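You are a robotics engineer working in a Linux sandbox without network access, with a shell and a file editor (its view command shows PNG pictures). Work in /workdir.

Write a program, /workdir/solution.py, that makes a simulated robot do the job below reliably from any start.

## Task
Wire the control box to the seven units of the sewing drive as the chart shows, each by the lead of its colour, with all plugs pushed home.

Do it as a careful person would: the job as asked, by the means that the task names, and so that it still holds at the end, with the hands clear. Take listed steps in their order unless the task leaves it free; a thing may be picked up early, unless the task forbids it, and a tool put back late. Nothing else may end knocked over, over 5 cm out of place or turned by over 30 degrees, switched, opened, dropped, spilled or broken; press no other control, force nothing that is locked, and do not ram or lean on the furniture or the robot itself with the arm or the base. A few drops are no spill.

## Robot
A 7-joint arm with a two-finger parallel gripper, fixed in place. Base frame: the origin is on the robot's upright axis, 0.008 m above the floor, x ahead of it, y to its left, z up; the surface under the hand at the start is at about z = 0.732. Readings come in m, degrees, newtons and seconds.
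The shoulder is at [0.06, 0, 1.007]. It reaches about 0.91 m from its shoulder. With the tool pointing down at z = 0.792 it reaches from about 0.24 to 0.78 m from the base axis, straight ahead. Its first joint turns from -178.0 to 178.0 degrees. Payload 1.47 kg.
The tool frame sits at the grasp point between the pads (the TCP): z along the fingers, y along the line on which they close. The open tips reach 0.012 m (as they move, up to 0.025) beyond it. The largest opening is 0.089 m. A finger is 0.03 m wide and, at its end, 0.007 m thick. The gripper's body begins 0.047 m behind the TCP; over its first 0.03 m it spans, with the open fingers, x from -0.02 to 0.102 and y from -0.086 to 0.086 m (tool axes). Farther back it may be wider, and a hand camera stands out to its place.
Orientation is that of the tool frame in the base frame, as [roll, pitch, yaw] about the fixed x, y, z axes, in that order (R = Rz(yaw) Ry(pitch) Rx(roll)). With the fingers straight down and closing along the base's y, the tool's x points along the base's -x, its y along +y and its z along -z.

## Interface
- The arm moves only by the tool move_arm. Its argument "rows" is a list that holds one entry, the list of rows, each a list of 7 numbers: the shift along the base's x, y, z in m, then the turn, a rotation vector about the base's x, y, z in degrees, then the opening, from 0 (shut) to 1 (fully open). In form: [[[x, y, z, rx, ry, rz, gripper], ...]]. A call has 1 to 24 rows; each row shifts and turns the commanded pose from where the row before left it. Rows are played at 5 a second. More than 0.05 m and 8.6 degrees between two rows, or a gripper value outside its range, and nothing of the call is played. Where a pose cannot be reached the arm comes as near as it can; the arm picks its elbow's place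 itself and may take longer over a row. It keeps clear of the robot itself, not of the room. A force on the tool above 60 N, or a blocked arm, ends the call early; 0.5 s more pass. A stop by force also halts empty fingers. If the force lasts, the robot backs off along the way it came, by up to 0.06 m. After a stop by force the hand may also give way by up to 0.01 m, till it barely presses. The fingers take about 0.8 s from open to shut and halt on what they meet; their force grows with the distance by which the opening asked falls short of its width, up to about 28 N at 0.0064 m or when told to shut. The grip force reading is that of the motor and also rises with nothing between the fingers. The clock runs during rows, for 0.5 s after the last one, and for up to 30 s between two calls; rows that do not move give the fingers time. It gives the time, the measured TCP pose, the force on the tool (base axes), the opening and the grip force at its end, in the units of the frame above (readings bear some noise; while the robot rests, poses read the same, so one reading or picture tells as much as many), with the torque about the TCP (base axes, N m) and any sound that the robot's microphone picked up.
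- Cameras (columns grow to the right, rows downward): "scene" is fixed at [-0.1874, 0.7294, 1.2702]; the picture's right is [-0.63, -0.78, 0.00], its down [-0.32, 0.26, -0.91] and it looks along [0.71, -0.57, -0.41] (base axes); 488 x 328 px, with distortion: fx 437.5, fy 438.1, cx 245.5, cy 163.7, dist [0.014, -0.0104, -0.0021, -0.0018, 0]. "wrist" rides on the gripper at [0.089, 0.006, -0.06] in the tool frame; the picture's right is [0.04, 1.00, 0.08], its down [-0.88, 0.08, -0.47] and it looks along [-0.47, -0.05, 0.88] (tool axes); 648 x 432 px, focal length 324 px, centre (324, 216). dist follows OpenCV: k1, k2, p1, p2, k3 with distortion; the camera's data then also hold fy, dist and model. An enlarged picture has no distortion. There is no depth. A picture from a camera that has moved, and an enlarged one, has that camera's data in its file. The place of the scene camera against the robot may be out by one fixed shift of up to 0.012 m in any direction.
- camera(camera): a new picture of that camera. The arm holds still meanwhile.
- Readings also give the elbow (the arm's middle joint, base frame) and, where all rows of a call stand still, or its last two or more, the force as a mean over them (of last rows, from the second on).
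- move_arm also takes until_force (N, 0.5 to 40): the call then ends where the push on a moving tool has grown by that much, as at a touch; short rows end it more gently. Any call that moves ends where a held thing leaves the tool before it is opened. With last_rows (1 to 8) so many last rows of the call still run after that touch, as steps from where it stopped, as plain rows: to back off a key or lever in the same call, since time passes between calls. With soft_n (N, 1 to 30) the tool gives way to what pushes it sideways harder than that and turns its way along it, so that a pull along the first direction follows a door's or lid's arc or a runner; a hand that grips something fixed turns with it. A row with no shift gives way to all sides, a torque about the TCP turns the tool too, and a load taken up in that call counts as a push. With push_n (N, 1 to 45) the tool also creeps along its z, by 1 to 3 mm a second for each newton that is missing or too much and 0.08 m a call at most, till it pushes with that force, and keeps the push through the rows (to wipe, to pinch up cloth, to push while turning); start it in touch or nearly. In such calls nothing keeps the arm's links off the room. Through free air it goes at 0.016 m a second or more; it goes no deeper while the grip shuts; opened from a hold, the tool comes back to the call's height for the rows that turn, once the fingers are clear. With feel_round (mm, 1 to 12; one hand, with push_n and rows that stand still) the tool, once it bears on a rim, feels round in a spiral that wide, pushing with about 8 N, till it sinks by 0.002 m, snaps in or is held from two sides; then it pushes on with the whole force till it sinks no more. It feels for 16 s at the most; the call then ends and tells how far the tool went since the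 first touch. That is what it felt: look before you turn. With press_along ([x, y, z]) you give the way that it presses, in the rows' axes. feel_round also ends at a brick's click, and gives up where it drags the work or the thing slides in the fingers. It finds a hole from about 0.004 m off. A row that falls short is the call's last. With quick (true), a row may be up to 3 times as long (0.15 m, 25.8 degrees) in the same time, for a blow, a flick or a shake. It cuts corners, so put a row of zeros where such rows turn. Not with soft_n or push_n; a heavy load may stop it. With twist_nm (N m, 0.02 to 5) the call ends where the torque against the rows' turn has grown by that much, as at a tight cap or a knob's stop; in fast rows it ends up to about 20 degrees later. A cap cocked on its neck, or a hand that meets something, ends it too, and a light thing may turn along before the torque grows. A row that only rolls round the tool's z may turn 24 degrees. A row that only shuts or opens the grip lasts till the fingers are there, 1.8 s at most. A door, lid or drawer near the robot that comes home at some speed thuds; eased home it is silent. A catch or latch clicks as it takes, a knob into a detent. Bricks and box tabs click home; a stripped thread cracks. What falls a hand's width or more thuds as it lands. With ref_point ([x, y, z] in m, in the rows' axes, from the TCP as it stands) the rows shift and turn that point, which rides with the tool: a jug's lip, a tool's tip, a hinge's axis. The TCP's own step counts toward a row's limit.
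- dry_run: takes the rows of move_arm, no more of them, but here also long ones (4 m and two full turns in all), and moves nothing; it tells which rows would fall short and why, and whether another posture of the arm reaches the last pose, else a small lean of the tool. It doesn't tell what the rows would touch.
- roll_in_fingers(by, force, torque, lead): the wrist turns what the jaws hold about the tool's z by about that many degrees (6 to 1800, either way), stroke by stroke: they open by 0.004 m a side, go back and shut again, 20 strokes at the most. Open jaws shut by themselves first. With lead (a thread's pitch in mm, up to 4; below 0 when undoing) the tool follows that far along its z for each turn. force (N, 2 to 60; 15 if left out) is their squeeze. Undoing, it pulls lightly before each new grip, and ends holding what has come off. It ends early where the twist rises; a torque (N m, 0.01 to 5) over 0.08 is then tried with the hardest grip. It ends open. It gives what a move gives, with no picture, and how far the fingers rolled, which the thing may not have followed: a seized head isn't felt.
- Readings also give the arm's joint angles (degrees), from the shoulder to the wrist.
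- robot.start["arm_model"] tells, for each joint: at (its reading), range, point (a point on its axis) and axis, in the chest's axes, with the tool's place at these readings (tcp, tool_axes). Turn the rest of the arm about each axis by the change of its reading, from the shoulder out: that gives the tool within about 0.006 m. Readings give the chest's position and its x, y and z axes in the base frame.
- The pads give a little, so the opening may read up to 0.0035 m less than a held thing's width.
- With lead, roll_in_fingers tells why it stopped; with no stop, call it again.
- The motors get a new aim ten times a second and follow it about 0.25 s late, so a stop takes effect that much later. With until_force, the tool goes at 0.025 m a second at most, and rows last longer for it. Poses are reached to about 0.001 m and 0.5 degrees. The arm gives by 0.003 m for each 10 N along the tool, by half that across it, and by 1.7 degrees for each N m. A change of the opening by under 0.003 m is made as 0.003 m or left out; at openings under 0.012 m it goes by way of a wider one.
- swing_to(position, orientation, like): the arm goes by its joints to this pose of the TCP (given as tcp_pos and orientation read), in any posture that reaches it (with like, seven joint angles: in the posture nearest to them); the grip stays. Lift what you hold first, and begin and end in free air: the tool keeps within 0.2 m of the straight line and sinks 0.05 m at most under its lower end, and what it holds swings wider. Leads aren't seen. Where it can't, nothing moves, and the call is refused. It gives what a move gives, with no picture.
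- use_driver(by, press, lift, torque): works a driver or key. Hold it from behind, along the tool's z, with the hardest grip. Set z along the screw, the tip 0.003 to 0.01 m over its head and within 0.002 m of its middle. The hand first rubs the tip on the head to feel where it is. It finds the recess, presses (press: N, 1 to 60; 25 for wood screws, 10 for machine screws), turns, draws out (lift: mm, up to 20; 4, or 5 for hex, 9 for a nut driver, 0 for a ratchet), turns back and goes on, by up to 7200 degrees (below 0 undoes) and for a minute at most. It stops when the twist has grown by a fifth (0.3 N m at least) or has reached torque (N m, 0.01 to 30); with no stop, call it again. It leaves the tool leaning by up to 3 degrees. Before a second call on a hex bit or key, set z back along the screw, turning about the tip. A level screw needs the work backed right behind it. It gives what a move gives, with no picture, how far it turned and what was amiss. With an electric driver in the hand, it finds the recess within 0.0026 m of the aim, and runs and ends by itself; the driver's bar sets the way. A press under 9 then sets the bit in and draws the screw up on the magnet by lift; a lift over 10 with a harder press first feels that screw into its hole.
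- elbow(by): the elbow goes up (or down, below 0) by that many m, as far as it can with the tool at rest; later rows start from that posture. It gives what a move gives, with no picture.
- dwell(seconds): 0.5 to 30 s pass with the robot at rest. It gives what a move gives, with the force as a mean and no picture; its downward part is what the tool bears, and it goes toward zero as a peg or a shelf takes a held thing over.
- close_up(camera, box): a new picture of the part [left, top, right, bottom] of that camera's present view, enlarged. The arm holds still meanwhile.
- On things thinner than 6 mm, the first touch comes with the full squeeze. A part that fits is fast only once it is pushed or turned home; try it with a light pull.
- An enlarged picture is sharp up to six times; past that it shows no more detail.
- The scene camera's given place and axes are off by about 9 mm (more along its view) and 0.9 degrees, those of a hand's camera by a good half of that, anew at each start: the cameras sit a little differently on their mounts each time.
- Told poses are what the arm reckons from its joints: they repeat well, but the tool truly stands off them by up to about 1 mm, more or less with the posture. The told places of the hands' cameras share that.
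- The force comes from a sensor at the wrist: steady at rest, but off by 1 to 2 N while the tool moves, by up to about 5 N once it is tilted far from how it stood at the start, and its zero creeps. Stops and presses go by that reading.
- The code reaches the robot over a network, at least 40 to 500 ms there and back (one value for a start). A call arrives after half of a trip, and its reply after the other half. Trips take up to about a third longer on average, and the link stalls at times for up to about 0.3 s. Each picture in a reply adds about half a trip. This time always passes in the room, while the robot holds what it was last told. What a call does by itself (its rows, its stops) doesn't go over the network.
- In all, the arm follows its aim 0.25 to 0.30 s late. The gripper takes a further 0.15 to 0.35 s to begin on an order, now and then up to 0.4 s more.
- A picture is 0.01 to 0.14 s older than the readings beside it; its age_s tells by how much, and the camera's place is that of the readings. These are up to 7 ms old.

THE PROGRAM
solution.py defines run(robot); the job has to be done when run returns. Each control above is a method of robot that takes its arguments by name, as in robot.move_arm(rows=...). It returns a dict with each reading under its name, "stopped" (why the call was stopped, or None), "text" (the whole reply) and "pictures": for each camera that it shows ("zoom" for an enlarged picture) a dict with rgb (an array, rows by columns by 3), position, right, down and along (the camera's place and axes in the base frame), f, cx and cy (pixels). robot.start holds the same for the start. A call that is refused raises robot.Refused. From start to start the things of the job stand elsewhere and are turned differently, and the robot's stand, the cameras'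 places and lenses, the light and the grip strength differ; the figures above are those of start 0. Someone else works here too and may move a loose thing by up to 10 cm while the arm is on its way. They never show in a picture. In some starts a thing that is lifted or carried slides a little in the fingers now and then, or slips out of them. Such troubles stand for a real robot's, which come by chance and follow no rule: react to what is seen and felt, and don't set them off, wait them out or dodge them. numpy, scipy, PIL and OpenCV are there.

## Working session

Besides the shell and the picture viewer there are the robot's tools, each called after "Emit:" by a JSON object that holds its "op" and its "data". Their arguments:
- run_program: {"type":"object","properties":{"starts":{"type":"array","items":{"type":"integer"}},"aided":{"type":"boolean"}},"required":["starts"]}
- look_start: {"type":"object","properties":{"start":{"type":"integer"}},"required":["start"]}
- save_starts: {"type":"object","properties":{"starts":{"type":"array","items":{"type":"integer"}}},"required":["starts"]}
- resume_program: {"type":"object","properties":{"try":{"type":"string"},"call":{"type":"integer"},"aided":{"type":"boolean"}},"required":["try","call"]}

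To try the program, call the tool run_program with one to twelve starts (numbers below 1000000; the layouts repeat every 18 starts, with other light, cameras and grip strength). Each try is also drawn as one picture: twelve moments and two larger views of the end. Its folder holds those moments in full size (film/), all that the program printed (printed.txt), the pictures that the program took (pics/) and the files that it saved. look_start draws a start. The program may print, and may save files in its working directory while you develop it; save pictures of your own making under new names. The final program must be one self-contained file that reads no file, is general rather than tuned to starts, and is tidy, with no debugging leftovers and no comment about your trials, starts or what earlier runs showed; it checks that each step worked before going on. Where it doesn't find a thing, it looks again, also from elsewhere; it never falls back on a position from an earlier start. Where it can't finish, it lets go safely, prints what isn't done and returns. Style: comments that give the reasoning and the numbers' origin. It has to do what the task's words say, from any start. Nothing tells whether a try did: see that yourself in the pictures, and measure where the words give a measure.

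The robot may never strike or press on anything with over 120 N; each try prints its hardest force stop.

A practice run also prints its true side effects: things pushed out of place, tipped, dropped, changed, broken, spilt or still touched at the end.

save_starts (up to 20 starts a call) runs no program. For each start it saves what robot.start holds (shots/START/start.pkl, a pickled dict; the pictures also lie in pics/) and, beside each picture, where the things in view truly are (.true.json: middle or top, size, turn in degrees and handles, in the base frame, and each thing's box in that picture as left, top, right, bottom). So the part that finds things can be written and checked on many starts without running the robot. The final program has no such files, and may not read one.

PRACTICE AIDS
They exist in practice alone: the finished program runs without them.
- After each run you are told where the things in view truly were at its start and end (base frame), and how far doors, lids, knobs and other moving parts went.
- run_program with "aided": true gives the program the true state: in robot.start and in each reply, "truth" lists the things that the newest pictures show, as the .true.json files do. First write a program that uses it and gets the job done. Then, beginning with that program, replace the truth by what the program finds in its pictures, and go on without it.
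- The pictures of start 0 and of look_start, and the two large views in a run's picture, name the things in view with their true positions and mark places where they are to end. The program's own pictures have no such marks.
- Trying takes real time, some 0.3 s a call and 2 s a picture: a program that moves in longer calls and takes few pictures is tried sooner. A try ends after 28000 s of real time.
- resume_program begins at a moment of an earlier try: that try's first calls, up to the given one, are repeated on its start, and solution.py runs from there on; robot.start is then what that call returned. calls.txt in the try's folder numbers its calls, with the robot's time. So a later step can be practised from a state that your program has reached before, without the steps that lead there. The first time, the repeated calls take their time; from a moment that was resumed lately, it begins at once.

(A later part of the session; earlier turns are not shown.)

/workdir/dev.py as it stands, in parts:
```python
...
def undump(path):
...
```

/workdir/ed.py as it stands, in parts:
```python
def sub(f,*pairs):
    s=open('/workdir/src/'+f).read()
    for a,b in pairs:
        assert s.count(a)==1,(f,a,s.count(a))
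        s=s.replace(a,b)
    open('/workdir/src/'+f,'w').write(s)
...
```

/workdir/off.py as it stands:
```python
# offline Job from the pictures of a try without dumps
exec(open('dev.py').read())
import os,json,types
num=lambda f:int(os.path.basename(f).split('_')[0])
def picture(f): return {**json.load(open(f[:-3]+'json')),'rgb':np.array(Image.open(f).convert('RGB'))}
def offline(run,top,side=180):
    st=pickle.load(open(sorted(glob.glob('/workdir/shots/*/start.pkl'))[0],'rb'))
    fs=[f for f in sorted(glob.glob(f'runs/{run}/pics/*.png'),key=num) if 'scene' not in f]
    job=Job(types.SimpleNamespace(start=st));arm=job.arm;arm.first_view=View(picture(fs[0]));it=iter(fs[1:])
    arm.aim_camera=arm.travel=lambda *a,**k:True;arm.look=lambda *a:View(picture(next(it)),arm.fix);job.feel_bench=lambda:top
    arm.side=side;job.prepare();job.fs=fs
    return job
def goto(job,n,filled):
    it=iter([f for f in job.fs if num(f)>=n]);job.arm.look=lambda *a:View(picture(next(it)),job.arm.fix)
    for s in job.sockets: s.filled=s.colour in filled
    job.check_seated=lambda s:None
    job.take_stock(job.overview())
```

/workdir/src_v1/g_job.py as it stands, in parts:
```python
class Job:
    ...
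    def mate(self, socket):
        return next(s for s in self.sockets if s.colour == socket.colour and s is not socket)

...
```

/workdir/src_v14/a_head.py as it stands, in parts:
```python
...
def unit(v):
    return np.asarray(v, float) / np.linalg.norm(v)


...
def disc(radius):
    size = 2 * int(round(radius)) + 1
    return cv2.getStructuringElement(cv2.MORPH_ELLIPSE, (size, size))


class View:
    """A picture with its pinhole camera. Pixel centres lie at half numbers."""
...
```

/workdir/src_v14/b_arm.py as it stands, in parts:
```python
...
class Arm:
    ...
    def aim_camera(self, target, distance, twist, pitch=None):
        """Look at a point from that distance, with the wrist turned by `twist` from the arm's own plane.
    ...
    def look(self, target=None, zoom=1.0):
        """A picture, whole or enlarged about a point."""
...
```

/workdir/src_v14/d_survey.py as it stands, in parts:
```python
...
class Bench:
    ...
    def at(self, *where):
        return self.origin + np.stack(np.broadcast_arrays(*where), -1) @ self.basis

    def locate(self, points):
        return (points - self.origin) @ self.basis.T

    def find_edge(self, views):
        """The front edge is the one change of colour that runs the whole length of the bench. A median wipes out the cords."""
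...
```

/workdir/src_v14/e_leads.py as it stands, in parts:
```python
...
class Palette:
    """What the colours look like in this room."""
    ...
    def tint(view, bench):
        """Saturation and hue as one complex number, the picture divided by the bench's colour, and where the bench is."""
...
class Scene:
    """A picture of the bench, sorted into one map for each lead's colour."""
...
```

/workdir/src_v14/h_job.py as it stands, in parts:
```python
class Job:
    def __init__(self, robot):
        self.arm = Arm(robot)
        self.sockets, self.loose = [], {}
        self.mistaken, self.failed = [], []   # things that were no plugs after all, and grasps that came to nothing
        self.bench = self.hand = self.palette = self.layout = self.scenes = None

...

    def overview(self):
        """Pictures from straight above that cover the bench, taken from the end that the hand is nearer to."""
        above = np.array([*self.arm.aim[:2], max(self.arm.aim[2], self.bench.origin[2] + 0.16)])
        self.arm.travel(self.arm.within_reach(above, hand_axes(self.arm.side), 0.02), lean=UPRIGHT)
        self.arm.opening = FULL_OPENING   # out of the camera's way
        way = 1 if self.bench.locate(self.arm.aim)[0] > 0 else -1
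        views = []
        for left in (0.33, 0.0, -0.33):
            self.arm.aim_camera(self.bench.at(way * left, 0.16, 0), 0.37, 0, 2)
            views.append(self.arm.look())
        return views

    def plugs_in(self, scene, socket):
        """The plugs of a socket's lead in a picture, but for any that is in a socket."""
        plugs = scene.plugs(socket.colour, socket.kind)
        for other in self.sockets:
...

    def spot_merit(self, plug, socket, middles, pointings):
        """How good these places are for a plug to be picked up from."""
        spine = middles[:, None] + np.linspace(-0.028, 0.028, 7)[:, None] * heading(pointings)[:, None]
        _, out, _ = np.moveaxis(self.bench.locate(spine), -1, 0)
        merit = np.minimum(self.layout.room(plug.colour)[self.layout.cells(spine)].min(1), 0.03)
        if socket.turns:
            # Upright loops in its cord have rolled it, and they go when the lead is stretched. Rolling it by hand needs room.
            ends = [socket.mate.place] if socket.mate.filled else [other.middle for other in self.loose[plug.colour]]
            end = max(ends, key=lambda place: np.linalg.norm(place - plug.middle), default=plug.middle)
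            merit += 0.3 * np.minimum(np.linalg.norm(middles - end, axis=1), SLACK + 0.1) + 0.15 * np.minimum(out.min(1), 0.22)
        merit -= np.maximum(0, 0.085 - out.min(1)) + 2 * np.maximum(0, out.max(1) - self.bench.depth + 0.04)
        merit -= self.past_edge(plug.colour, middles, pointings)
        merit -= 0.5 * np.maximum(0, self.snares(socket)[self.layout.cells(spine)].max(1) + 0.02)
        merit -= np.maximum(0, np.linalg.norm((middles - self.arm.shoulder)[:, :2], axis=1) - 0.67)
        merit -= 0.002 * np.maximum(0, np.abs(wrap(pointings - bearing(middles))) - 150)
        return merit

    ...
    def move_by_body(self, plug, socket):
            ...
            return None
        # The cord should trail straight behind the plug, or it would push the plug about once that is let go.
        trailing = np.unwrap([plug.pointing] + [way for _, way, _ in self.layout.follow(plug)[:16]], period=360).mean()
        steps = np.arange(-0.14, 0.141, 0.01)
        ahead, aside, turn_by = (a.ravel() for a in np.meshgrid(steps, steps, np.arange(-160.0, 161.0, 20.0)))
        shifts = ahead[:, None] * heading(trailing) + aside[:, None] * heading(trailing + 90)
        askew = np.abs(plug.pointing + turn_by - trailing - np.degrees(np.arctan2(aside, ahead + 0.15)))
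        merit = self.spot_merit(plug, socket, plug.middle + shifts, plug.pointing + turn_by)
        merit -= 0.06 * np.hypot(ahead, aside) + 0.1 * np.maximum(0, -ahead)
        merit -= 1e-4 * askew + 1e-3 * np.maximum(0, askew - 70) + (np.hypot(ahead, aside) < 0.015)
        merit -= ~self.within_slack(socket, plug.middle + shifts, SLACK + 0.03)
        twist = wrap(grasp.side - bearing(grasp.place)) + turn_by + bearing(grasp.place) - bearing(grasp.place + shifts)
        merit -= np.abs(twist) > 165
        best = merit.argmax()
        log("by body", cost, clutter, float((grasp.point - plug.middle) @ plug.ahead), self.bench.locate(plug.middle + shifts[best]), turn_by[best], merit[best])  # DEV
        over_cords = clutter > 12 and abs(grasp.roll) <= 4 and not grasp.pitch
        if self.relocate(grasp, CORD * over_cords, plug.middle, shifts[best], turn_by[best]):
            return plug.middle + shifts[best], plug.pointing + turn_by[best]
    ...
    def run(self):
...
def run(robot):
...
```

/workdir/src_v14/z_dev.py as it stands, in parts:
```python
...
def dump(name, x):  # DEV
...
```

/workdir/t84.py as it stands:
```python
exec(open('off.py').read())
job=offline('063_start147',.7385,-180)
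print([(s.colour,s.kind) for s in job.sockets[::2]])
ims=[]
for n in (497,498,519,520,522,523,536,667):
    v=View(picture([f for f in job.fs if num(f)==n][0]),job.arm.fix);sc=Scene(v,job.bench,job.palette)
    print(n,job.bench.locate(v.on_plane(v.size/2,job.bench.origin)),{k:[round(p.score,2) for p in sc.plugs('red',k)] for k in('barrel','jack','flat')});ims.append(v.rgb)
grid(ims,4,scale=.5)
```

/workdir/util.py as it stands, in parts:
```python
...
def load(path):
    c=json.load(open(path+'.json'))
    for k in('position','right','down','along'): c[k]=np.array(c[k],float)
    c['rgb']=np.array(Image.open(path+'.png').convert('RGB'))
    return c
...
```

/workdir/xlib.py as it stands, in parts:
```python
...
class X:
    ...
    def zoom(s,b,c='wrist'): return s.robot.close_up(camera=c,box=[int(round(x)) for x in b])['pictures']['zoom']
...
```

```bash
cd /workdir && sed -n 290,535p src/h_job.py; cat dev.py; cat t87.py
```

```text
        pointings, trailing = bearing(chains[:, -1] - chains[:, -2]), bearing(chains[:, 1] - chains[:, 0])
        turns = np.clip(wrap(trailing - trail[index][1]), -60, 60)
        merit = self.spot_merit(plug, socket, chains[:, -1], pointings) - 0.05 * lengths
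        merit -= 0.3 * (np.linalg.norm(chains[:, -1] - plug.middle, axis=1) < 0.03)
        # It is a gain to get the plug out from under the leads that cross it or its cord.
        spine = [plug.middle + plug.ahead * along for along in np.arange(0.025, -0.021, -0.005)]
        line = np.array(spine + [point for point, _, _ in trail[:index]])
        crossed = np.cumsum(self.layout.taken(plug.colour)[self.layout.cells(line)])
        looped = np.cumsum(self.snares(socket)[self.layout.cells(line)] > -0.01)
        merit += np.interp(drawn, 0.005 * np.arange(len(line)), 0.003 * np.minimum(crossed, 10) + 0.002 * looped)
        # A bight that is lifted out of a plugged loop drags that along, on to the plug.
        for inside in (self.layout.depth_in_loop(port) > 0 for port in self.wired_ports()):
            merit -= 0.012 * (inside[self.layout.cells(chain[0])] & ~inside[self.layout.cells(chains[:, 0])])
        merit -= (self.bench.locate(chains[:, 0])[:, 1] < 0.08) | ~self.within_slack(socket, chains[:, 0], SLACK - 0.005 * index)
        merit -= self.past_edge(plug.colour, chains[:, 0], trail[index][1] + turns) > 0
        merit -= np.linalg.norm((chains[:, 0] - self.arm.shoulder)[:, :2], axis=1) > 0.68
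        # The rest of the cord is stiff enough to shove the other plug about, and a plug in a gap only comes straight out.
        shove = -shifts @ heading(trail[min(index + 10, len(trail) - 1)][1])
        merit -= (0.05 if socket.mate.filled else 0.2) * np.maximum(0, shove)
        if self.bench.locate(plug.shoulder + plug.ahead * plug.pin)[1] < 0 and plug.ahead @ self.bench.inward > 0.5:
            merit -= np.abs(shifts @ self.bench.left)
        best = merit.argmax()
        return merit[best], shifts[best], turns[best], (chains[best, -1], pointings[best])

    def cord_grasps(self, trail, socket):
        """The grasps along a cord, the best first, each with its cost and its number on the trail."""
        snares, options = self.snares(socket), []
        depths = [snares[self.layout.cells(point)] for point, _, _ in trail]
        for index in range(4, len(trail), 2):
            point, way, seen = trail[index]
            point = np.array([*point[:2], self.bench.origin[2] + CORD / 2])
            grasps = (Grasp(self.bench, point, way + back, CORD + 0.003, 0, roll)
                      for _, roll in attitudes((0,), 12) for back in (0, 180))
            grasp = next((g for g in grasps if seen and g.possible(self.arm)), None)
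            if grasp:
                cost = 3e-4 * index + 1e-3 * abs(grasp.roll) + 4e-4 * grasp.clutter(self.layout, socket.colour)
                cost += 0.05 * self.failures_at(point, 0.025) + 0.5 * max(0, max(depths[index:max(index + 1, HALF_TRAIL)]) + 0.04)
                # Toward a socket the cord rises off the bench, and is not where it seems to be.
                options.append((cost + 0.004 * max(0, index - 60) * socket.mate.filled, index, grasp))
        return sorted(options)

    def move_by_cord(self, plug, socket):
        """Draw the plug into the open by its cord. Returns where to look for it, or None if the cord cannot be had."""
        trail = self.layout.follow(plug)
        pulls = [(*self.best_pull(plug, socket, trail, index), cost, grasp)
                 for cost, index, grasp in self.cord_grasps(trail, socket)[:8]]
        pulls = [pull for pull in pulls if pull[0] > -0.9]
        if not pulls:
            return None
        merit, shift, turn_by, end, cost, grasp = max(pulls, key=lambda pull: pull[0] - pull[4])
        twist = wrap(grasp.side - bearing(grasp.place))
        turn_by = np.clip(turn_by, -150 - twist, 150 - twist)
        log("by cord", self.bench.locate(grasp.point), shift @ self.bench.basis.T, self.bench.locate(end[0]), turn_by, merit, cost)  # DEV
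        return end if self.relocate(grasp, 0.0, grasp.point, shift, turn_by) else (plug.middle, plug.pointing)

    def haul_in(self, plug, socket):
        """Fetch up a plug that hangs over the edge from its mate's socket. Returns where to look for it; None if it doesn't hang.

        The cord is raised into a steep gable, which draws the plug on to the bench. Laid over to one side,
        it is too bowed to push the plug off again.
        """
        bench = self.bench
        if plug.score or not socket.mate.filled or bench.locate(plug.middle + plug.ahead * 0.09)[1] < bench.depth:
            return None
        options = self.cord_grasps(self.layout.follow(plug)[:20], socket)
        if not options:
            return None
        grasp, sleeve = options[0][2], socket.mate.place - bench.inward * 0.045 - UP * bench.socket_height
        along, aside = unit(grasp.point - sleeve), unit(socket.mate.place - socket.place)
        beyond = max(0.08, LEAD - 0.08 - np.linalg.norm(grasp.point - sleeve))   # less a plug, and what the bends take up
        goal = sleeve + along * min((bench.depth - 0.145) / abs(along @ bench.inward), 0.3)
        foot = goal - along * 0.42 * beyond
        end = foot + unit(aside - along * (aside @ along)) * 0.8 * beyond
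        end = self.arm.within_reach(end - bench.inward * max(0, 0.11 - bench.locate(end)[1]), grasp.axes, 0.02)
        log("by haul", bench.locate(grasp.point), bench.locate(goal), bench.locate(end), beyond)  # DEV
        self.relocate(grasp, 0.0, grasp.point, end - grasp.point, 0.0, foot + UP * 0.9 * beyond - grasp.point)
        return goal, bearing(goal - end)

    def covered(self, plug):
        """The area in square millimetres of other leads that lie over the plug."""
        along, aside = np.arange(-plug.length / 2 - 0.006, plug.length / 2 + plug.pin, 0.001), np.arange(-0.003, 0.0031, 0.001)
        cells = self.layout.cells(plug.middle + along[:, None, None] * plug.ahead + aside[:, None] * plug.across)
        other = sum(layer[cells] * (along[:, None] < plug.length / 2 - 0.002 if name == "white" else 1)
                    for name, layer in self.layout.maps.items() if name != plug.colour)
        return int(np.sum(other > 0.5))

    def station_for(self, socket):
        """The socket itself or, if it is out of reach for a grip taken on the bench, a free one of its kind."""
        return next((s for s in (socket, socket.mate, *self.sockets)
                     if s.kind == socket.kind and not s.filled and pitch_for(self.arm, self.bench, s)), None)

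    def grasp_for(self, plug, socket, least_pitch):
        """The grasp for plugging in, or None if there is no room for it."""
        options = attitudes({least_pitch, max(least_pitch, 17)}, 0 if plug.kind == "flat" else 16)
        if socket.stumbles > 1 and plug.kind != "flat":   # a roll of 12 degrees keeps one finger or the other above a cord
            options.insert(0, (least_pitch, 12 * (-1) ** socket.stumbles))
        grasps = (plug_grasp(self.bench, plug.laid_flat(), pitch, roll) for pitch, roll in options)
        grasp = next((g for g in grasps if g.possible(self.arm)), None)
        log("plan", least_pitch, plug.roll == 90, grasp and (grasp.pitch, grasp.roll, grasp.clutter(self.layout, plug.colour)), self.covered(plug))  # DEV
        # A cord along a whole finger makes about 130 square millimetres. Mostly it rolls aside, or can be drawn aside.
        return grasp if grasp and grasp.clutter(self.layout, plug.colour) <= 200 + 20 * socket.misses else None

    def roll_for(self, plug, socket):
        """The first and last grasp for rolling a flat plug off its narrow side, or None if there is no room.

        Past 55 degrees the knuckles would meet the bench. In case the cord is twisted, the tries go either way in turn.
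        """
        sleeve = plug.middle - plug.ahead * (plug.length / 2 + 0.0175)
        for way in (-1) ** socket.turns * np.array([1, -1]):
            for side, sign in ((plug.pointing, way), (plug.pointing + 180, -way)):
                first = Grasp(self.bench, sleeve, side, 0.009, 0, -24 * sign)
                last = Grasp(self.bench, sleeve, side, 0.006, 0, 53 * sign)
                clear = first.clutter(self.layout, plug.colour) < 60 + 20 * socket.misses
                if clear and first.possible(self.arm) and last.possible(self.arm):
                    return first, last
        return None

    def find_again(self, plug, socket):
        """A plug that has been moved to about this place: as it is seen from close by, or else where it seems to be."""
        self.take_stock(self.overview())   # its cord has moved too, and has pushed others about
        nearest = min(self.loose[socket.colour], key=lambda p: np.linalg.norm(p.middle - plug.middle), default=None)
        seen = nearest and self.look_closely(socket, nearest.middle, nearest.pointing)
        return seen or self.look_closely(socket, plug.middle, plug.pointing), nearest

    def make_room(self, plug, socket, cord_first):
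        """Bring a plug into the open. Returns it where it should lie now, or None if neither it nor its cord can be had."""
        for way in (self.haul_in, *(self.move_by_body, self.move_by_cord)[::-1 if cord_first else 1]):
            moved = way(plug, socket)
            if moved:
                return plug.at(*moved)
        return None

    def clear_hole(self, socket):
        """Wipe away a cord that leans on the face by the hole, and would keep the plug from going home."""
        scene = min(self.scenes, key=lambda scene: np.linalg.norm(scene.view.place - socket.place))
        for wipes in range(2):
            if wipes or not scene.view.shows(socket.place, 12):
                scene = self.look_at(socket)
            if not scene.cord_at(socket.place):
                break
            self.hand.wipe(socket)

    def wire(self, plug, socket):
        """One attempt at a socket: free the plug if need be, pick it up and plug it in. Returns whether it is home."""
        station = self.station_for(socket)
        if station is None:
            return False
        self.clear_hole(socket)
        seen, fumbles, felt_on_edge = self.look_closely(socket, plug.middle, plug.pointing), 0, False
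        for attempt in range(socket.misses, socket.misses + 6):
            if seen is None and plug.score > 0:
                self.mistaken.append(plug)
                return False
            plug = seen or plug
            covered = self.covered(plug) >= 12 + 6 * attempt or attempt < socket.misses + 2 and self.snared(plug, socket)
            ready = seen and fumbles < 2 and not covered
            on_edge = plug.roll == 90 or felt_on_edge
            socket.turns, felt_on_edge = socket.turns + on_edge, False
            # For a flat plug on its narrow side, the lead is stretched first. Two tries at rolling it follow.
            if ready and on_edge and socket.turns % 3 != 1 and (grasps := self.roll_for(plug, socket)):
                self.hand.roll_over(*grasps)
            elif ready and not on_edge and (grasp := self.grasp_for(plug, socket, pitch_for(self.arm, self.bench, station))):
                # A kink in its own cord goes wherever the plug is laid. A flat plug can be held above that.
                height = 0.8 * CORD * (socket.stumbles > 1 and plug.kind == "flat")
                down = self.hand.take(grasp, height + 0.0025, height)
                socket.stumbles += not down
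                plug = plug.laid_flat()
                if down and self.hand.holds_corners(plug):
                    grasp = self.hand.square_up(plug, grasp, station)
                if down and self.hand.holds(plug):
                    return self.hand.plug_in(plug, grasp, socket, station)
                felt_on_edge = plug.kind == "flat" and down and 0.009 < self.arm.width < 0.019
                self.hand.let_go(grasp.opening + 0.003, -grasp.way_in)
                # A wrong grip is worth a second try on the spot; a place where the fingers do not get down is not.
                fumbles += 0 if felt_on_edge else 2 - down
            else:
                # What lies under other leads is drawn out by its cord. Every third time the other way goes first.
                plug, fumbles = self.make_room(plug, socket, covered != (attempt % 3 == 2)), 0
            seen, plug = self.find_again(plug, socket) if plug else (None, None)
            if not (seen or plug):
                break
        return False

    def prepare(self):
        """Find the sockets, read the chart and measure the bench. Returns pictures of the leads."""
        survey = Survey(self.arm)
        try:
            survey.run()
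        except Trouble:   # once more, beginning from where the hand is now
            self.arm.fix, survey = np.zeros(6), Survey(self.arm)
            survey.run()
        self.bench = survey.bench
        views = self.overview()
        self.bench.find_edge(views)
        self.palette = Palette(self.bench, views)
        self.take_stock(views)
        depth = self.bench.depth
        survey.adjust(self.feel_bench())
        self.bench, self.sockets = survey.bench, survey.sockets()
        self.bench.depth = depth
        self.hand = Hand(self.arm, self.bench)
        return [view.correct(self.arm.fix) for view in views]

    def next_step(self, views):
        """See how things stand and work on one socket. Returns False when there is nothing left to try."""
        self.take_stock(views)
        dump(f"stock{self.arm.reading['time']:06.0f}", (views, self.bench, self.palette, [(s.name, s.place, s.colour, s.kind, s.filled) for s in self.sockets]))  # DEV
        if self.arm.reading["time"] > 3000: return False  # DEV
        plug, socket = next(((s.half_in, s) for s in self.sockets if s.half_in), None) or self.choose()
        if plug is None:
            return False
        log("=====", self.arm.reading["time"], socket.name, socket.colour)  # DEV
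        self.hand.tug = min(8 + 2 * socket.misses, 14)
        try:
            socket.filled = self.hand.reseat(plug, socket) if socket.half_in else self.wire(plug, socket)
        finally:
            # A socket that was missed steps back till another one is done, which may have made room.
            socket.misses, socket.waits = socket.misses + (not socket.filled), socket.waits + 1
            for other in self.sockets if socket.filled else ():
                other.waits = 0
        return True

    def run(self):
        views = self.prepare()
        for _ in range(60):
            try:
                if not self.next_step(views or self.overview()):
                    break
            except Caught as caught:
                self.hand.get_clear(*caught.args)
            views = None


def run(robot):
    job = Job(robot)
    try:
        job.run()
    except (Trouble, Caught, robot.Refused) as trouble:
        print("Stopped:", "the hand met something" if isinstance(trouble, Caught) else trouble)
        if job.hand:
            job.arm.note_pose()
            job.hand.get_clear(job.arm.aim, job.arm.side, job.arm.lean)
    if not job.sockets:
        print("Not done: no lead is plugged in.")
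    for socket in job.open_sockets():
        print(f"Not done: the {socket.colour} lead is not in {socket.name}.")
import glob,pickle,sys,time
for _f in sorted(glob.glob('/workdir/src/*.py')): exec(compile(open(_f).read(),_f,'exec'))
from PIL import Image
np.set_printoptions(precision=4,suppress=True,linewidth=170)
def log(*a): print(*[np.round(x,4).tolist() if isinstance(x,np.ndarray) else round(float(x),4) if isinstance(x,float) else x for x in a])
def dump(*a): pass
def undump(path):
    def conv(o):
        if isinstance(o,list): return [conv(a) for a in o]
        if isinstance(o,dict):
            d={k:conv(a) for k,a in o.items() if k!='__c'}
            if '__c' in o:
                x=object.__new__(globals()[o['__c']]);x.__dict__.update(d);return x
            return d
        return o
    return conv(pickle.load(open(path,'rb')))
def grid(ims,cols,out='v/m.png',scale=1):
    ims=[np.clip(i,0,255).astype(np.uint8) for i in ims];ims=[np.dstack([i]*3) if i.ndim==2 else i for i in ims]
    if scale!=1: ims=[cv2.resize(i,None,fx=scale,fy=scale,interpolation=cv2.INTER_AREA if scale<1 else cv2.INTER_CUBIC) for i in ims]
    h=max(i.shape[0] for i in ims)+2;w=max(i.shape[1] for i in ims)+2
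    W=np.zeros((h*((len(ims)+cols-1)//cols),w*cols,3),np.uint8)
    for k,i in enumerate(ims): W[k//cols*h:k//cols*h+i.shape[0],k%cols*w:k%cols*w+i.shape[1]]=i
    Image.fromarray(W).save('/workdir/'+out)
exec(open('dev.py').read())
R=pickle.load(open('data/hues.pkl','rb'));ims=[]
for lo,hi in((-25,75),(195,290)):
  for k in (1,2):
    x=np.arange(lo,hi);im=np.array([np.sqrt(r[k][x%360]/r[k][x%360].max()) for r in R.values()])*255
    im=cv2.resize(np.dstack([im]*3),None,fx=4,fy=5,interpolation=cv2.INTER_NEAREST)
    for i,r in enumerate(R.values()):
        h=list(r[0].values())
        for b in ((h[0]+h[1])/2,(h[1]+h[2])/2,(h[4]+h[5])/2):
            if lo<b<hi: im[5*i:5*i+5,int((b-lo)*4)+1:int((b-lo)*4)+3]=(255,0,0)
    im=np.vstack([im,np.zeros((16,*im.shape[1:]))]).astype(np.uint8)
    for v in x[x%10==0]: cv2.putText(im,f'|{v}',(int(v-lo)*4,len(im)-4),0,.35,(0,255,0))
    ims.append(im)
grid(ims,4)
```

```bash
cd /workdir && grep -n "def look" -A22 src/b_arm.py && sed -n 1,103p src/a_head.py | grep -n "class View" -A48; python3 - <<'E'
import glob,json,collections
for d in sorted(glob.glob('/workdir/runs/05*_start*'))[::6]:
    fs=[round(json.load(open(f))['f']) for f in sorted(glob.glob(d+'/pics/*zoom.json'))]
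    print(d[-14:],collections.Counter(fs).most_common(5))
E
```

```text
195:    def look(self, target=None, zoom=1.0):
196-        """A picture, whole or enlarged about a point."""
197-        if target is None:
198-            r = self.robot.camera(camera="wrist"); log("truth", [(t["name"][0], t["centre"], t["yaw"]) for t in r.get("truth", []) if t["name"] in ("blue plug", "purple plug")]); return View(r["pictures"]["wrist"], self.fix)  # DEV
199-            return View(self.robot.camera(camera="wrist")["pictures"]["wrist"], self.fix)
200-        offset, axes = self.mount
201-        local = (self.axes @ axes).T @ (target - self.place - self.axes @ offset)
202-        whole = self.first_view
203-        size = np.round(whole.size / zoom / (3, 2)) * (3, 2)
204-        corner = np.clip(np.round(whole.centre + whole.f * local[:2] / local[2] - size / 2), 0, whole.size - size)
205-        box = [int(x) for x in (*corner, *(corner + size))]
206-        return View(self.robot.close_up(camera="wrist", box=box)["pictures"]["zoom"], self.fix)
207-
64:class View:
65-    """A picture with its pinhole camera. Pixel centres lie at half numbers."""
66-
67-    def __init__(self, picture, fix=None):
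68-        self.rgb = picture["rgb"]
69-        self.f, self.centre = picture["f"], np.array([picture["cx"], picture["cy"]])
70-        self.size = np.array(self.rgb.shape[1::-1])
71-        self.told_place = np.array(picture["position"], float)
72-        told = np.stack([picture[k] for k in ("right", "down", "along")], 1)
73-        self.told_axes = Rotation.from_matrix(told).as_matrix()
74-        self.correct(np.zeros(6) if fix is None else fix)
75-
76-    def correct(self, fix):
77-        """Apply the mount's error: a shift and a rotation vector in the camera's own axes."""
78-        self.place = self.told_place + self.told_axes @ fix[:3]
79-        self.axes = self.told_axes @ Rotation.from_rotvec(fix[3:]).as_matrix()
80-        return self
81-
82-    def pixel(self, points):
83-        local = (np.asarray(points) - self.place) @ self.axes
84-        return self.centre + self.f * local[..., :2] / np.maximum(local[..., 2:], 1e-3)
85-
86-    def shows(self, points, margin=0):
87-        px = self.pixel(points)
88-        return np.all((px >= margin) & (px <= self.size - margin), axis=-1)
89-
90-    def ray(self, pixels):
91-        flat = (np.asarray(pixels, float) - self.centre) / self.f
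92-        rays = np.concatenate([flat, np.ones_like(flat[..., :1])], -1) @ self.axes.T
93-        return rays / np.linalg.norm(rays, axis=-1, keepdims=True)
94-
95-    def on_plane(self, pixels, point, normal=UP):
96-        rays = self.ray(pixels)
97-        return self.place + rays * (((point - self.place) @ normal) / (rays @ normal))[..., None]
98-
99-    def sample(self, points, image=None):
100-        """The picture (or an image of its size) at a two-dimensional array of points."""
101-        px = (self.pixel(points) - 0.5).astype(np.float32)
102-        image = self.rgb if image is None else image
103-        return cv2.remap(image, px[..., 0], px[..., 1], cv2.INTER_LINEAR, borderMode=cv2.BORDER_REPLICATE)
ns/050_start91 [(811, 2), (440, 2), (1351, 1)]
s/054_start111 [(734, 20), (1223, 14), (321, 5), (500, 2), (413, 2)]
s/054_start127 [(717, 28), (1196, 16), (313, 5), (489, 2), (404, 2)]
s/056_start116 [(734, 23), (1223, 14), (321, 5), (500, 2), (413, 2)]
s/056_start131 [(811, 85), (1352, 12), (354, 5), (440, 4), (553, 2)]
s/057_start136 [(780, 49), (1301, 13), (341, 5), (532, 2), (439, 2)]
s/057_start167 [(730, 20), (1216, 14), (319, 5), (498, 2), (410, 2)]
s/058_start129 [(727, 20), (1212, 14), (318, 5), (496, 2), (409, 2)]
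s/058_start143 [(732, 20), (1220, 14), (320, 5), (499, 2), (412, 2)]
s/059_start157 [(851, 24), (1419, 14), (372, 5), (580, 2), (479, 2)]
s/059_start178 [(689, 32), (1149, 16), (374, 13), (301, 5), (470, 2)]
```

```bash
cd /workdir && cat > t86.py <<'E'
exec(open('off.py').read())
R={}
for d in sorted(glob.glob('runs/0[345]*_start*')):
    st=sorted(glob.glob(d+'/stock*.pkl'))
    if len(st)<10 or d.split('start')[1] in [k.split('start')[1] for k in R]: continue
    try: views,bench,pal,S=undump(st[0])
    except Exception as e: continue
    if not hasattr(bench,'depth'): continue
    def hist(vs):
        H=np.zeros(360)
        for v in vs:
            t,_,top=Palette.tint(v,bench);m=cv2.erode(((np.abs(t)>.45)&top).astype(np.uint8),disc(1))>0
            H+=np.bincount(np.round(np.degrees(np.angle(t[m]))).astype(int)%360,minlength=360)
        return H
    zs=[f for f in sorted(glob.glob(d+'/pics/*zoom.png'),key=num) if num(f)>30 and 2.2<json.load(open(f[:-3]+'json'))['f']/views[0].f<2.6]
    R[d[5:]]=(pal.hues,hist(views),hist([View(picture(f)) for f in zs[::2][:12]]))
pickle.dump(R,open('data/hues.pkl','wb'));print(len(R))
E
timeout 550 python3 t86.py && python3 t87.py
```

```text
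96
```

View /workdir/v/m.png

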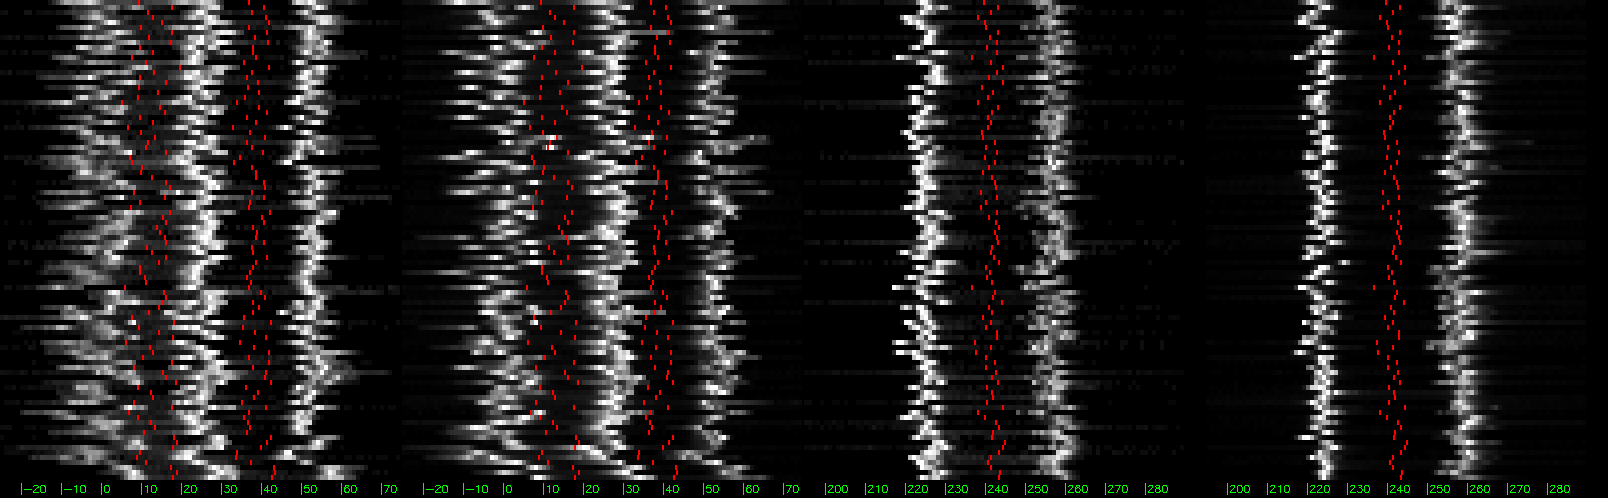

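```bash
cd /workdir && grep -n "\.look(" src/*.py | cut -c1-200; cat > t88.py <<'E'
exec(open('off.py').read())
R=pickle.load(open('data/hues.pkl','rb'));Q={}
for name,r in R.items():
    d='runs/'+name
    views,bench,pal,S=undump(sorted(glob.glob(d+'/stock*.pkl'))[0])
    zs=[f for f in sorted(glob.glob(d+'/pics/*zoom.png'),key=num) if json.load(open(f[:-3]+'json'))['f']/views[0].f<1.1]
    try: p=Palette(bench,[View(picture(f)) for f in zs])
    except Exception as e: print(name,e);continue
    Q[name]=(p.hues,r[1],r[2])
pickle.dump(Q,open('data/hues2.pkl','wb'));print(len(Q))
E
timeout 550 python3 t88.py && sed 's/hues.pkl/hues2.pkl/' t87.py > t89.py && python3 t89.py
```

```text
src/d_survey.py:64:        view = self.arm.look(target, zoom)
src/d_survey.py:82:                view = self.arm.look()
src/d_survey.py:196:        self.charts.append(self.arm.look(middle, distance / 0.3))
src/g_hand.py:58:        view = arm.look(arm.place + arm.axes @ hold.shoulder, 4)
src/h_job.py:21:            views.append(self.arm.look())
src/h_job.py:36:        return Scene(self.arm.look(), self.bench, self.palette)
src/h_job.py:105:            scene = Scene(self.arm.look(middle, zoom), self.bench, self.palette)
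96
```

View /workdir/v/m.png

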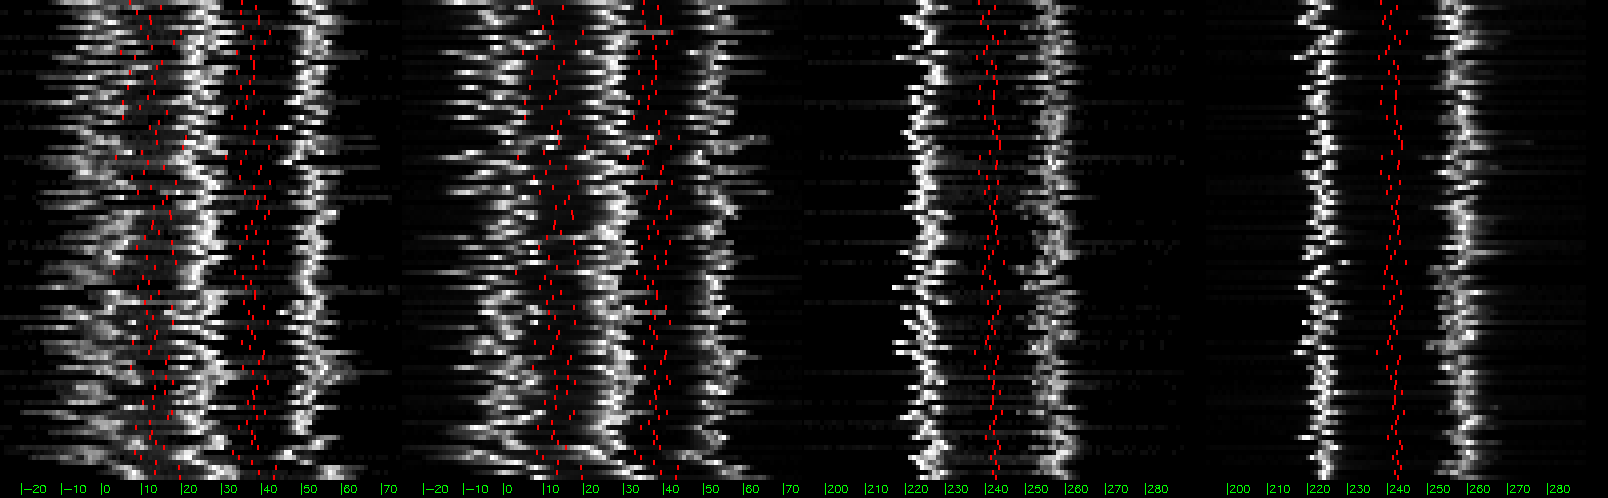

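```bash
cd /workdir && cat > t90.py <<'E'
exec(open('dev.py').read())
from scipy.ndimage import gaussian_filter1d as g
from scipy.signal import find_peaks
R=pickle.load(open('data/hues.pkl','rb'));Q=pickle.load(open('data/hues2.pkl','rb'))
x=np.arange(-30,75);out=[]
for n in R:
    H=R[n][2][x%360];
    c=np.array([0.,26,52])
    for _ in range(10):
        k=np.abs(x[:,None]-c).argmin(1)
        for j in range(3):
            w=H*(k==j)
            if w.sum()>500: c[j]=x[np.searchsorted(np.cumsum(w),w.sum()/2)]
    row=[]
    for hs in (list(R[n][0].values()),list(Q[n][0].values()),[1,27,53]):
        b1,b2=(hs[0]+hs[1])/2,(hs[1]+hs[2])/2
        row.append(min(b1-c[0],c[1]-b1,b2-c[1],c[2]-b2))
    out.append(row)
    if min(row)<6: print(n,c,np.round(row,1),np.round(list(R[n][0].values())[:3]),np.round(list(Q[n][0].values())[:3]))
print(np.percentile(out,[0,3,10,50],axis=0))
E
python3 t90.py; sed -n 45,75p src/g_hand.py
```

```text
034_start50 [ 4. 27. 53.] [ 5.6  8.5 10. ] [-4. 23. 53.] [-1. 26. 51.]
044_start77 [12. 36. 62.] [1.5 8.  2. ] [-0. 27. 54.] [11. 32. 56.]
044_start79 [11. 33. 57.] [0.1 8.9 3. ] [-3. 25. 50.] [11. 30. 53.]
049_start104 [ 7. 31. 55.] [5.7 9.5 7. ] [ 1. 24. 52.] [ 7. 29. 52.]
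054_start168 [ 4. 31. 56.] [5.8 9.5 9. ] [-2. 22. 51.] [ 6. 28. 53.]
056_start169 [ 9. 28. 58.] [-2.1  8.7  5. ] [-10.  24.  50.] [ 7. 28. 54.]
056_start186 [ 5. 28. 53.] [ 4.2 11.   9. ] [-4. 22. 49.] [ 6. 27. 51.]
057_start155 [ 4. 21. 53.] [3.1 5.4 7. ] [ 8. 28. 52.] [ 4. 27. 51.]
057_start204 [ 9. 34. 59.] [8.6 9.1 5. ] [ 8. 28. 57.] [ 9. 30. 56.]
[[-2.1376  5.4035  2.    ]
 [ 2.8957  7.7173  5.    ]
 [ 6.6492  8.835   7.    ]
 [ 9.8053 10.5468 10.    ]]
        arm.grip(grasp.closing)
        log("take", grasp.pitch, grasp.roll, aim, "height", height, "width", arm.width, "wanted", grasp.width)  # DEV
        return True

    def holds_corners(self, plug):
        return plug.kind == "flat" and plug.width + 0.001 < self.arm.width < np.hypot(plug.width, plug.height) + 0.0005

    def holds(self, plug):
        return abs(self.arm.width - plug.width) <= 0.001 or self.holds_corners(plug)

    def inspect(self, hold):
        """Correct a hold by a picture of the plug in the fingers. Returns whether the plug was made out."""
        arm = self.arm
        view = arm.look(arm.place + arm.axes @ hold.shoulder, 4)
        dump(f"hand{arm.reading['time']:06.0f}", (view, arm.place, arm.axes, hold.shoulder, hold.ahead, hold.plug, arm.width))  # DEV
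        return hold.measure(view, arm.place, arm.axes, arm.width)

    def square_up(self, plug, grasp, socket):
        """If a flat plug stands further on its corner than the hand can roll at the socket, lean into it. Returns the grasp."""
        arm = self.arm
        hold = Hold.from_bench(plug, grasp, arm.place, arm.width)
        if self.inspect(hold) and not hold.seat(arm, self.bench, socket):
            raised = plug.at(plug.middle + UP * 0.002, plug.pointing)
            leant = plug_grasp(self.bench, raised, grasp.pitch, np.clip(-hold.roll, -24, 24))
            if leant.possible(arm):
                arm.grip(grasp.opening + 0.003)
                arm.shift(UP * 0.03, until_force=5)
                self.take(leant, 0.004)
                return leant
        return grasp
```

```bash
cd /workdir && diff -rq src src_v14; cat > /tmp/e.py <<'E'
from ed import *
sub('h_job.py',
("self.bench = self.hand = self.palette = self.layout = self.scenes = None","self.bench = self.hand = self.palette = self.close_palette = self.layout = self.scenes = None"),
('''    def overview(self):
        """Pictures from straight above that cover the bench, taken from the end that the hand is nearer to."""
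''','''    def sweep(self):
        """Aim the camera straight down at places that cover the bench, from the end that the hand is nearer to. Yields each."""
'''),
('''        views = []
        for left in (0.33, 0.0, -0.33):
            self.arm.aim_camera(self.bench.at(way * left, 0.16, 0), 0.37, 0, 2)
            views.append(self.arm.look())
        return views
''','''        for left in (0.33, 0.0, -0.33):
            target = self.bench.at(way * left, 0.16, 0)
            self.arm.aim_camera(target, 0.37, 0, 2)
            yield target

    def overview(self):
        return [self.arm.look() for _ in self.sweep()]
'''),
("scene = Scene(self.arm.look(middle, zoom), self.bench, self.palette)","scene = Scene(self.arm.look(middle, zoom), self.bench, self.close_palette)"),
('''        views = self.overview()
        self.bench.find_edge(views)
        self.palette = Palette(self.bench, views)
''','''        views, enlarged = zip(*[(self.arm.look(), self.arm.look(target)) for target in self.sweep()])
        self.bench.find_edge(views)
        # Enlarged pictures have a colour cast of their own, which can be enough to turn red into orange.
        self.palette, self.close_palette = Palette(self.bench, views), Palette(self.bench, enlarged)
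'''))
E
python3 -c "import sys;sys.path.insert(0,'.');exec(open('/tmp/e.py').read())"
python3 - <<'E'
s=open('/workdir/off.py').read()
s=s.replace("arm.look=lambda *a:View(picture(next(it)),arm.fix);job.feel_bench","zs=iter([f for f in fs if 'zoom' in f and picture(f)['f']<1.1*arm.first_view.f][:3] if int(run[:3])<64 else []);arm.look=lambda *a:View(picture(next(zs if len(a)==1 and int(run[:3])<64 else it)),arm.fix);job.feel_bench")
open('/workdir/off.py','w').write(s)
E
sed -i 's/job.palette/job.close_palette/' t84.py; python3 t84.py 2>&1 | tail -9; cat t82.py; ls t8*.py
```

```text
[('blue', 'flat'), ('green', 'jack'), ('yellow', 'jack'), ('red', 'barrel'), ('white', 'barrel'), ('orange', 'barrel'), ('purple', 'flat')]
497 [0.2559 0.0509 0.    ] {'barrel': [0.95], 'jack': [0.95], 'flat': [0.72]}
498 [0.237 0.06  0.   ] {'barrel': [0.93], 'jack': [0.93], 'flat': [0.76]}
519 [0.3188 0.1377 0.    ] {'barrel': [0.93], 'jack': [0.93], 'flat': [1.0]}
520 [0.3003 0.1471 0.    ] {'barrel': [0.95], 'jack': [0.95], 'flat': [1.0]}
522 [0.2513 0.1272 0.    ] {'barrel': [], 'jack': [], 'flat': []}
523 [0.2577 0.1465 0.    ] {'barrel': [0.9], 'jack': [0.9], 'flat': [0.31, 0.23]}
536 [-0.1626  0.0616  0.    ] {'barrel': [0.85], 'jack': [0.85], 'flat': [0.97]}
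667 [0.3354 0.1326 0.    ] {'barrel': [0.92], 'jack': [0.92], 'flat': [1.0]}
exec(open('off.py').read())
job=offline('063_start147',.7385,-180);print('depth',job.bench.depth)
job.relocate=lambda *a:True
_l=log
def log(*a):
    if a[0]=='stock': print('red',a[1].get('red'))
    else: _l('   ',*a)
for n,f in ((490,'green orange'),(512,'green orange'),(661,'green orange purple'),(683,'green orange purple'),(808,'green orange purple blue'),(831,'green orange purple blue'),(944,'green orange purple blue yellow'),(1078,'green orange purple blue yellow white'),(1117,'green orange purple blue yellow white'),(1141,'green orange purple blue yellow white')):
    print('==',n,end=' ');goto(job,n,f)
    p,s=job.choose();print('    choose',s.name,s.colour)
    plug=min(job.loose['red'],key=lambda p:job.bench.locate(p.middle)[0]);s=job.sockets[7]
    trail=job.layout.follow(plug)
    print('    covered',job.covered(plug),'snared',job.snared(plug,s),'trail',len(trail),[(round(c,3),i) for c,i,g in job.cord_grasps(trail,s)[:8]].__repr__().replace('np.float64',''))
    job.move_by_cord(plug,s);job.move_by_body(plug,s)
t8.py
t80.py
t81.py
t82.py
t83.py
t84.py
t85.py
t86.py
t87.py
t88.py
t89.py
```

```bash
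cd /workdir && python3 t82.py 2>&1 | grep -v "seated\|covered" | tail -42 | cut -c1-170 > /tmp/before.txt; cat > /tmp/e.py <<'E'
from ed import *
sub('h_job.py',
('''    def spot_merit(self''','''    def spill(self, plug, point, shifts):
        """How much too near the edge the other plug of a wholly loose lead may get, if this point of the lead is shifted.

        A plug close by is carried along. One farther off is shoved by the cord the way that it points.
        """
        if len(self.loose[plug.colour]) < 2:
            return 0.0
        other = max(self.loose[plug.colour], key=lambda p: np.linalg.norm(p.middle - plug.middle))
        rest, outward = other.middle - point, -self.bench.inward
        carried = np.clip(2 - np.linalg.norm(rest) / 0.2, 0, 1) * (shifts @ outward)
        shoved = np.maximum(0, shifts @ unit(rest)) * max(0, other.ahead @ outward)
        moved = np.maximum(carried, shoved)
        return np.clip(self.bench.locate(other.middle)[1] + moved + 0.04 - self.bench.depth, 0, moved)

    def spot_merit(self'''),
('''        merit -= 0.06 * np.hypot(ahead, aside) + 0.1 * np.maximum(0, -ahead)
''','''        merit -= 0.06 * np.hypot(ahead, aside) + 0.1 * np.maximum(0, -ahead) + self.spill(plug, plug.middle, shifts)
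'''),
('''        merit -= (0.05 if socket.mate.filled else 0.2) * np.maximum(0, shove)
''','''        merit -= (0.05 if socket.mate.filled else 0.2) * np.maximum(0, shove) + self.spill(plug, chain[0], shifts)
'''))
E
python3 -c "import sys;sys.path.insert(0,'.');exec(open('/tmp/e.py').read())"; python3 t82.py 2>&1 | grep -v "seated\|covered" | tail -42 | cut -c1-170 > /tmp/after.txt; cat /tmp/before.txt; diff /tmp/before.txt /tmp/after.txt
```

```text
adjust [24, 24, 22, 10, 5, 7, 7, 7, 23, 23, 7, 3] [1.5311, 1.6692, 2.3181, -0.5277, 2.1736, 1.309] 0.8346
depth 0.33300000000000013
== 490 red [(-0.262, 0.043, -79, 0.97), (0.243, 0.057, 80, 0.96)]
    choose the unit for port 4 red
    by cord [-0.2158, 0.0508, 0.0022] [-0.0375, 0.1349, 0.0] [-0.2424, 0.1399, 0.006] 44.1361 0.026 0.0132
    by body 48 0 0.0 [-0.2774, 0.1316, 0.006] -40.0 0.023782639
== 512 red [(0.321, 0.137, 61, 0.96), (-0.165, 0.061, -71, 0.95)]
    choose the unit for port 4 red
    by cord [0.0212, 0.1229, 0.0022] [0.0697, -0.0393, 0.0] [-0.0973, 0.0823, 0.006] -38.9359 -0.0144 0.0102
    by body 138.0 118 -0.008 [-0.258, 0.126, 0.006] -20.0 0.022267602
== 661 red [(-0.165, 0.061, -71, 0.96), (0.321, 0.136, 61, 0.95)]
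    choose the unit for port 4 red
    by cord [-0.1011, 0.0821, 0.0022] [-0.0012, 0.12, 0.0] [-0.1072, 0.1354, 0.006] 60.0 0.0255 0.0024
    by body 32.0 12 -0.008 [-0.2588, 0.0947, 0.006] -20.0 0.023614956
== 683 red [(-0.013, 0.12, -63, 0.93), (0.419, 0.186, 28, 0.93)]
    choose the unit for port 4 red
    by cord [0.1093, 0.1816, 0.0022] [0.001, -0.1, 0.0] [0.0237, 0.1369, 0.006] -60.0 0.0127 0.0066
    by body 38.0 18 -0.008 [-0.0976, 0.1333, 0.006] -20.0 0.024119088
== 808 red [(0.446, 0.191, 41, 0.93), (-0.011, 0.118, -60, 0.9)]
    choose the unit for port 4 red
    by cord [0.2421, 0.2197, 0.0022] [0.0305, -0.0517, 0.0] [0.0164, 0.1315, 0.006] -52.1041 0.0142 0.024
    by body 55.0 35 -0.008 [-0.1025, 0.1395, 0.006] -20.0 0.023655416
== 831 red [(0.028, 0.146, -89, 0.95), (0.509, 0.198, 140, 0.91)]
    choose the unit for port 4 red
    by cord [0.4003, 0.117, 0.0022] [-0.0508, 0.0861, 0.0] [0.0652, 0.1446, 0.006] 60.0 0.0072 0.021
    by body 173.0 123 0.02 [0.0567, 0.1146, 0.006] 0.0 0.0222789
== 944 red [(0.028, 0.146, -89, 0.96), (0.509, 0.198, 140, 0.91)]
    choose the unit for port 4 red
    by cord [0.3999, 0.117, 0.0022] [-0.0508, 0.0861, 0.0] [0.0654, 0.1449, 0.006] 60.0 -0.002 0.021
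    by body 174.0 124 0.02 [0.0205, 0.2063, 0.006] -20.0 0.025977163
== 1078 red [(0.462, 0.321, 135, 0.94), (0.062, 0.151, -103, 0.58)]
    choose the unit for port 4 red
    by cord [0.3573, 0.1757, 0.0022] [0.04, 0.0004, 0.0] [0.0908, 0.1427, 0.006] -46.5987 -0.0089 0.0184
    by body 144.0 94 0.02 [0.03, 0.2139, 0.006] -20.0 0.025659027
== 1117 red [(0.069, 0.121, -64, 0.95), (0.25, 0.33, 142, 0.0)]
    choose the unit for port 4 red
    by cord [0.2081, 0.2487, 0.0022] [0.22, 0.0021, 0.0] [0.2351, 0.2261, 0.006] -60.0 0.0468 0.0102
    by body 43.0 3 -0.016 [0.0154, 0.1939, 0.006] -20.0 0.024030935
== 1141 red [(0.251, 0.163, -26, 0.79), (0.356, 0.33, 140, 0.0)]
    choose the unit for port 4 red
    by cord [0.2843, 0.2215, 0.0022] [-0.1549, 0.0399, 0.0] [0.1933, 0.2415, 0.006] 60.0 0.054 0.0047
    by body 56.0 36 -0.008 [0.2174, 0.2422, 0.006] -40.0 0.019808337
33c33
<     by cord [0.3573, 0.1757, 0.0022] [0.04, 0.0004, 0.0] [0.0908, 0.1427, 0.006] -46.5987 -0.0089 0.0184
---
>     by cord [0.3741, 0.2005, 0.0022] [-0.12, -0.0012, 0.0] [0.0925, 0.1421, 0.006] 60.0 -0.0096 0.0198
37,38c37,38
<     by cord [0.2081, 0.2487, 0.0022] [0.22, 0.0021, 0.0] [0.2351, 0.2261, 0.006] -60.0 0.0468 0.0102
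<     by body 43.0 3 -0.016 [0.0154, 0.1939, 0.006] -20.0 0.024030935
---
>     by cord [0.217, 0.2666, 0.0022] [0.1742, -0.0983, 0.0] [0.1921, 0.2006, 0.006] -60.0 0.0287 0.0114
>     by body 43.0 3 -0.016 [0.0784, 0.1031, 0.006] 20.0 0.009452169
41,42c41,42
<     by cord [0.2843, 0.2215, 0.0022] [-0.1549, 0.0399, 0.0] [0.1933, 0.2415, 0.006] 60.0 0.054 0.0047
<     by body 56.0 36 -0.008 [0.2174, 0.2422, 0.006] -40.0 0.019808337
---
>     by cord [0.295, 0.2382, 0.0022] [-0.18, -0.0017, 0.0] [0.2013, 0.2304, 0.006] 60.0 0.0521 0.0036
>     by body 56.0 36 -0.008 [0.0815, 0.114, 0.006] -20.0 0.002919527
```

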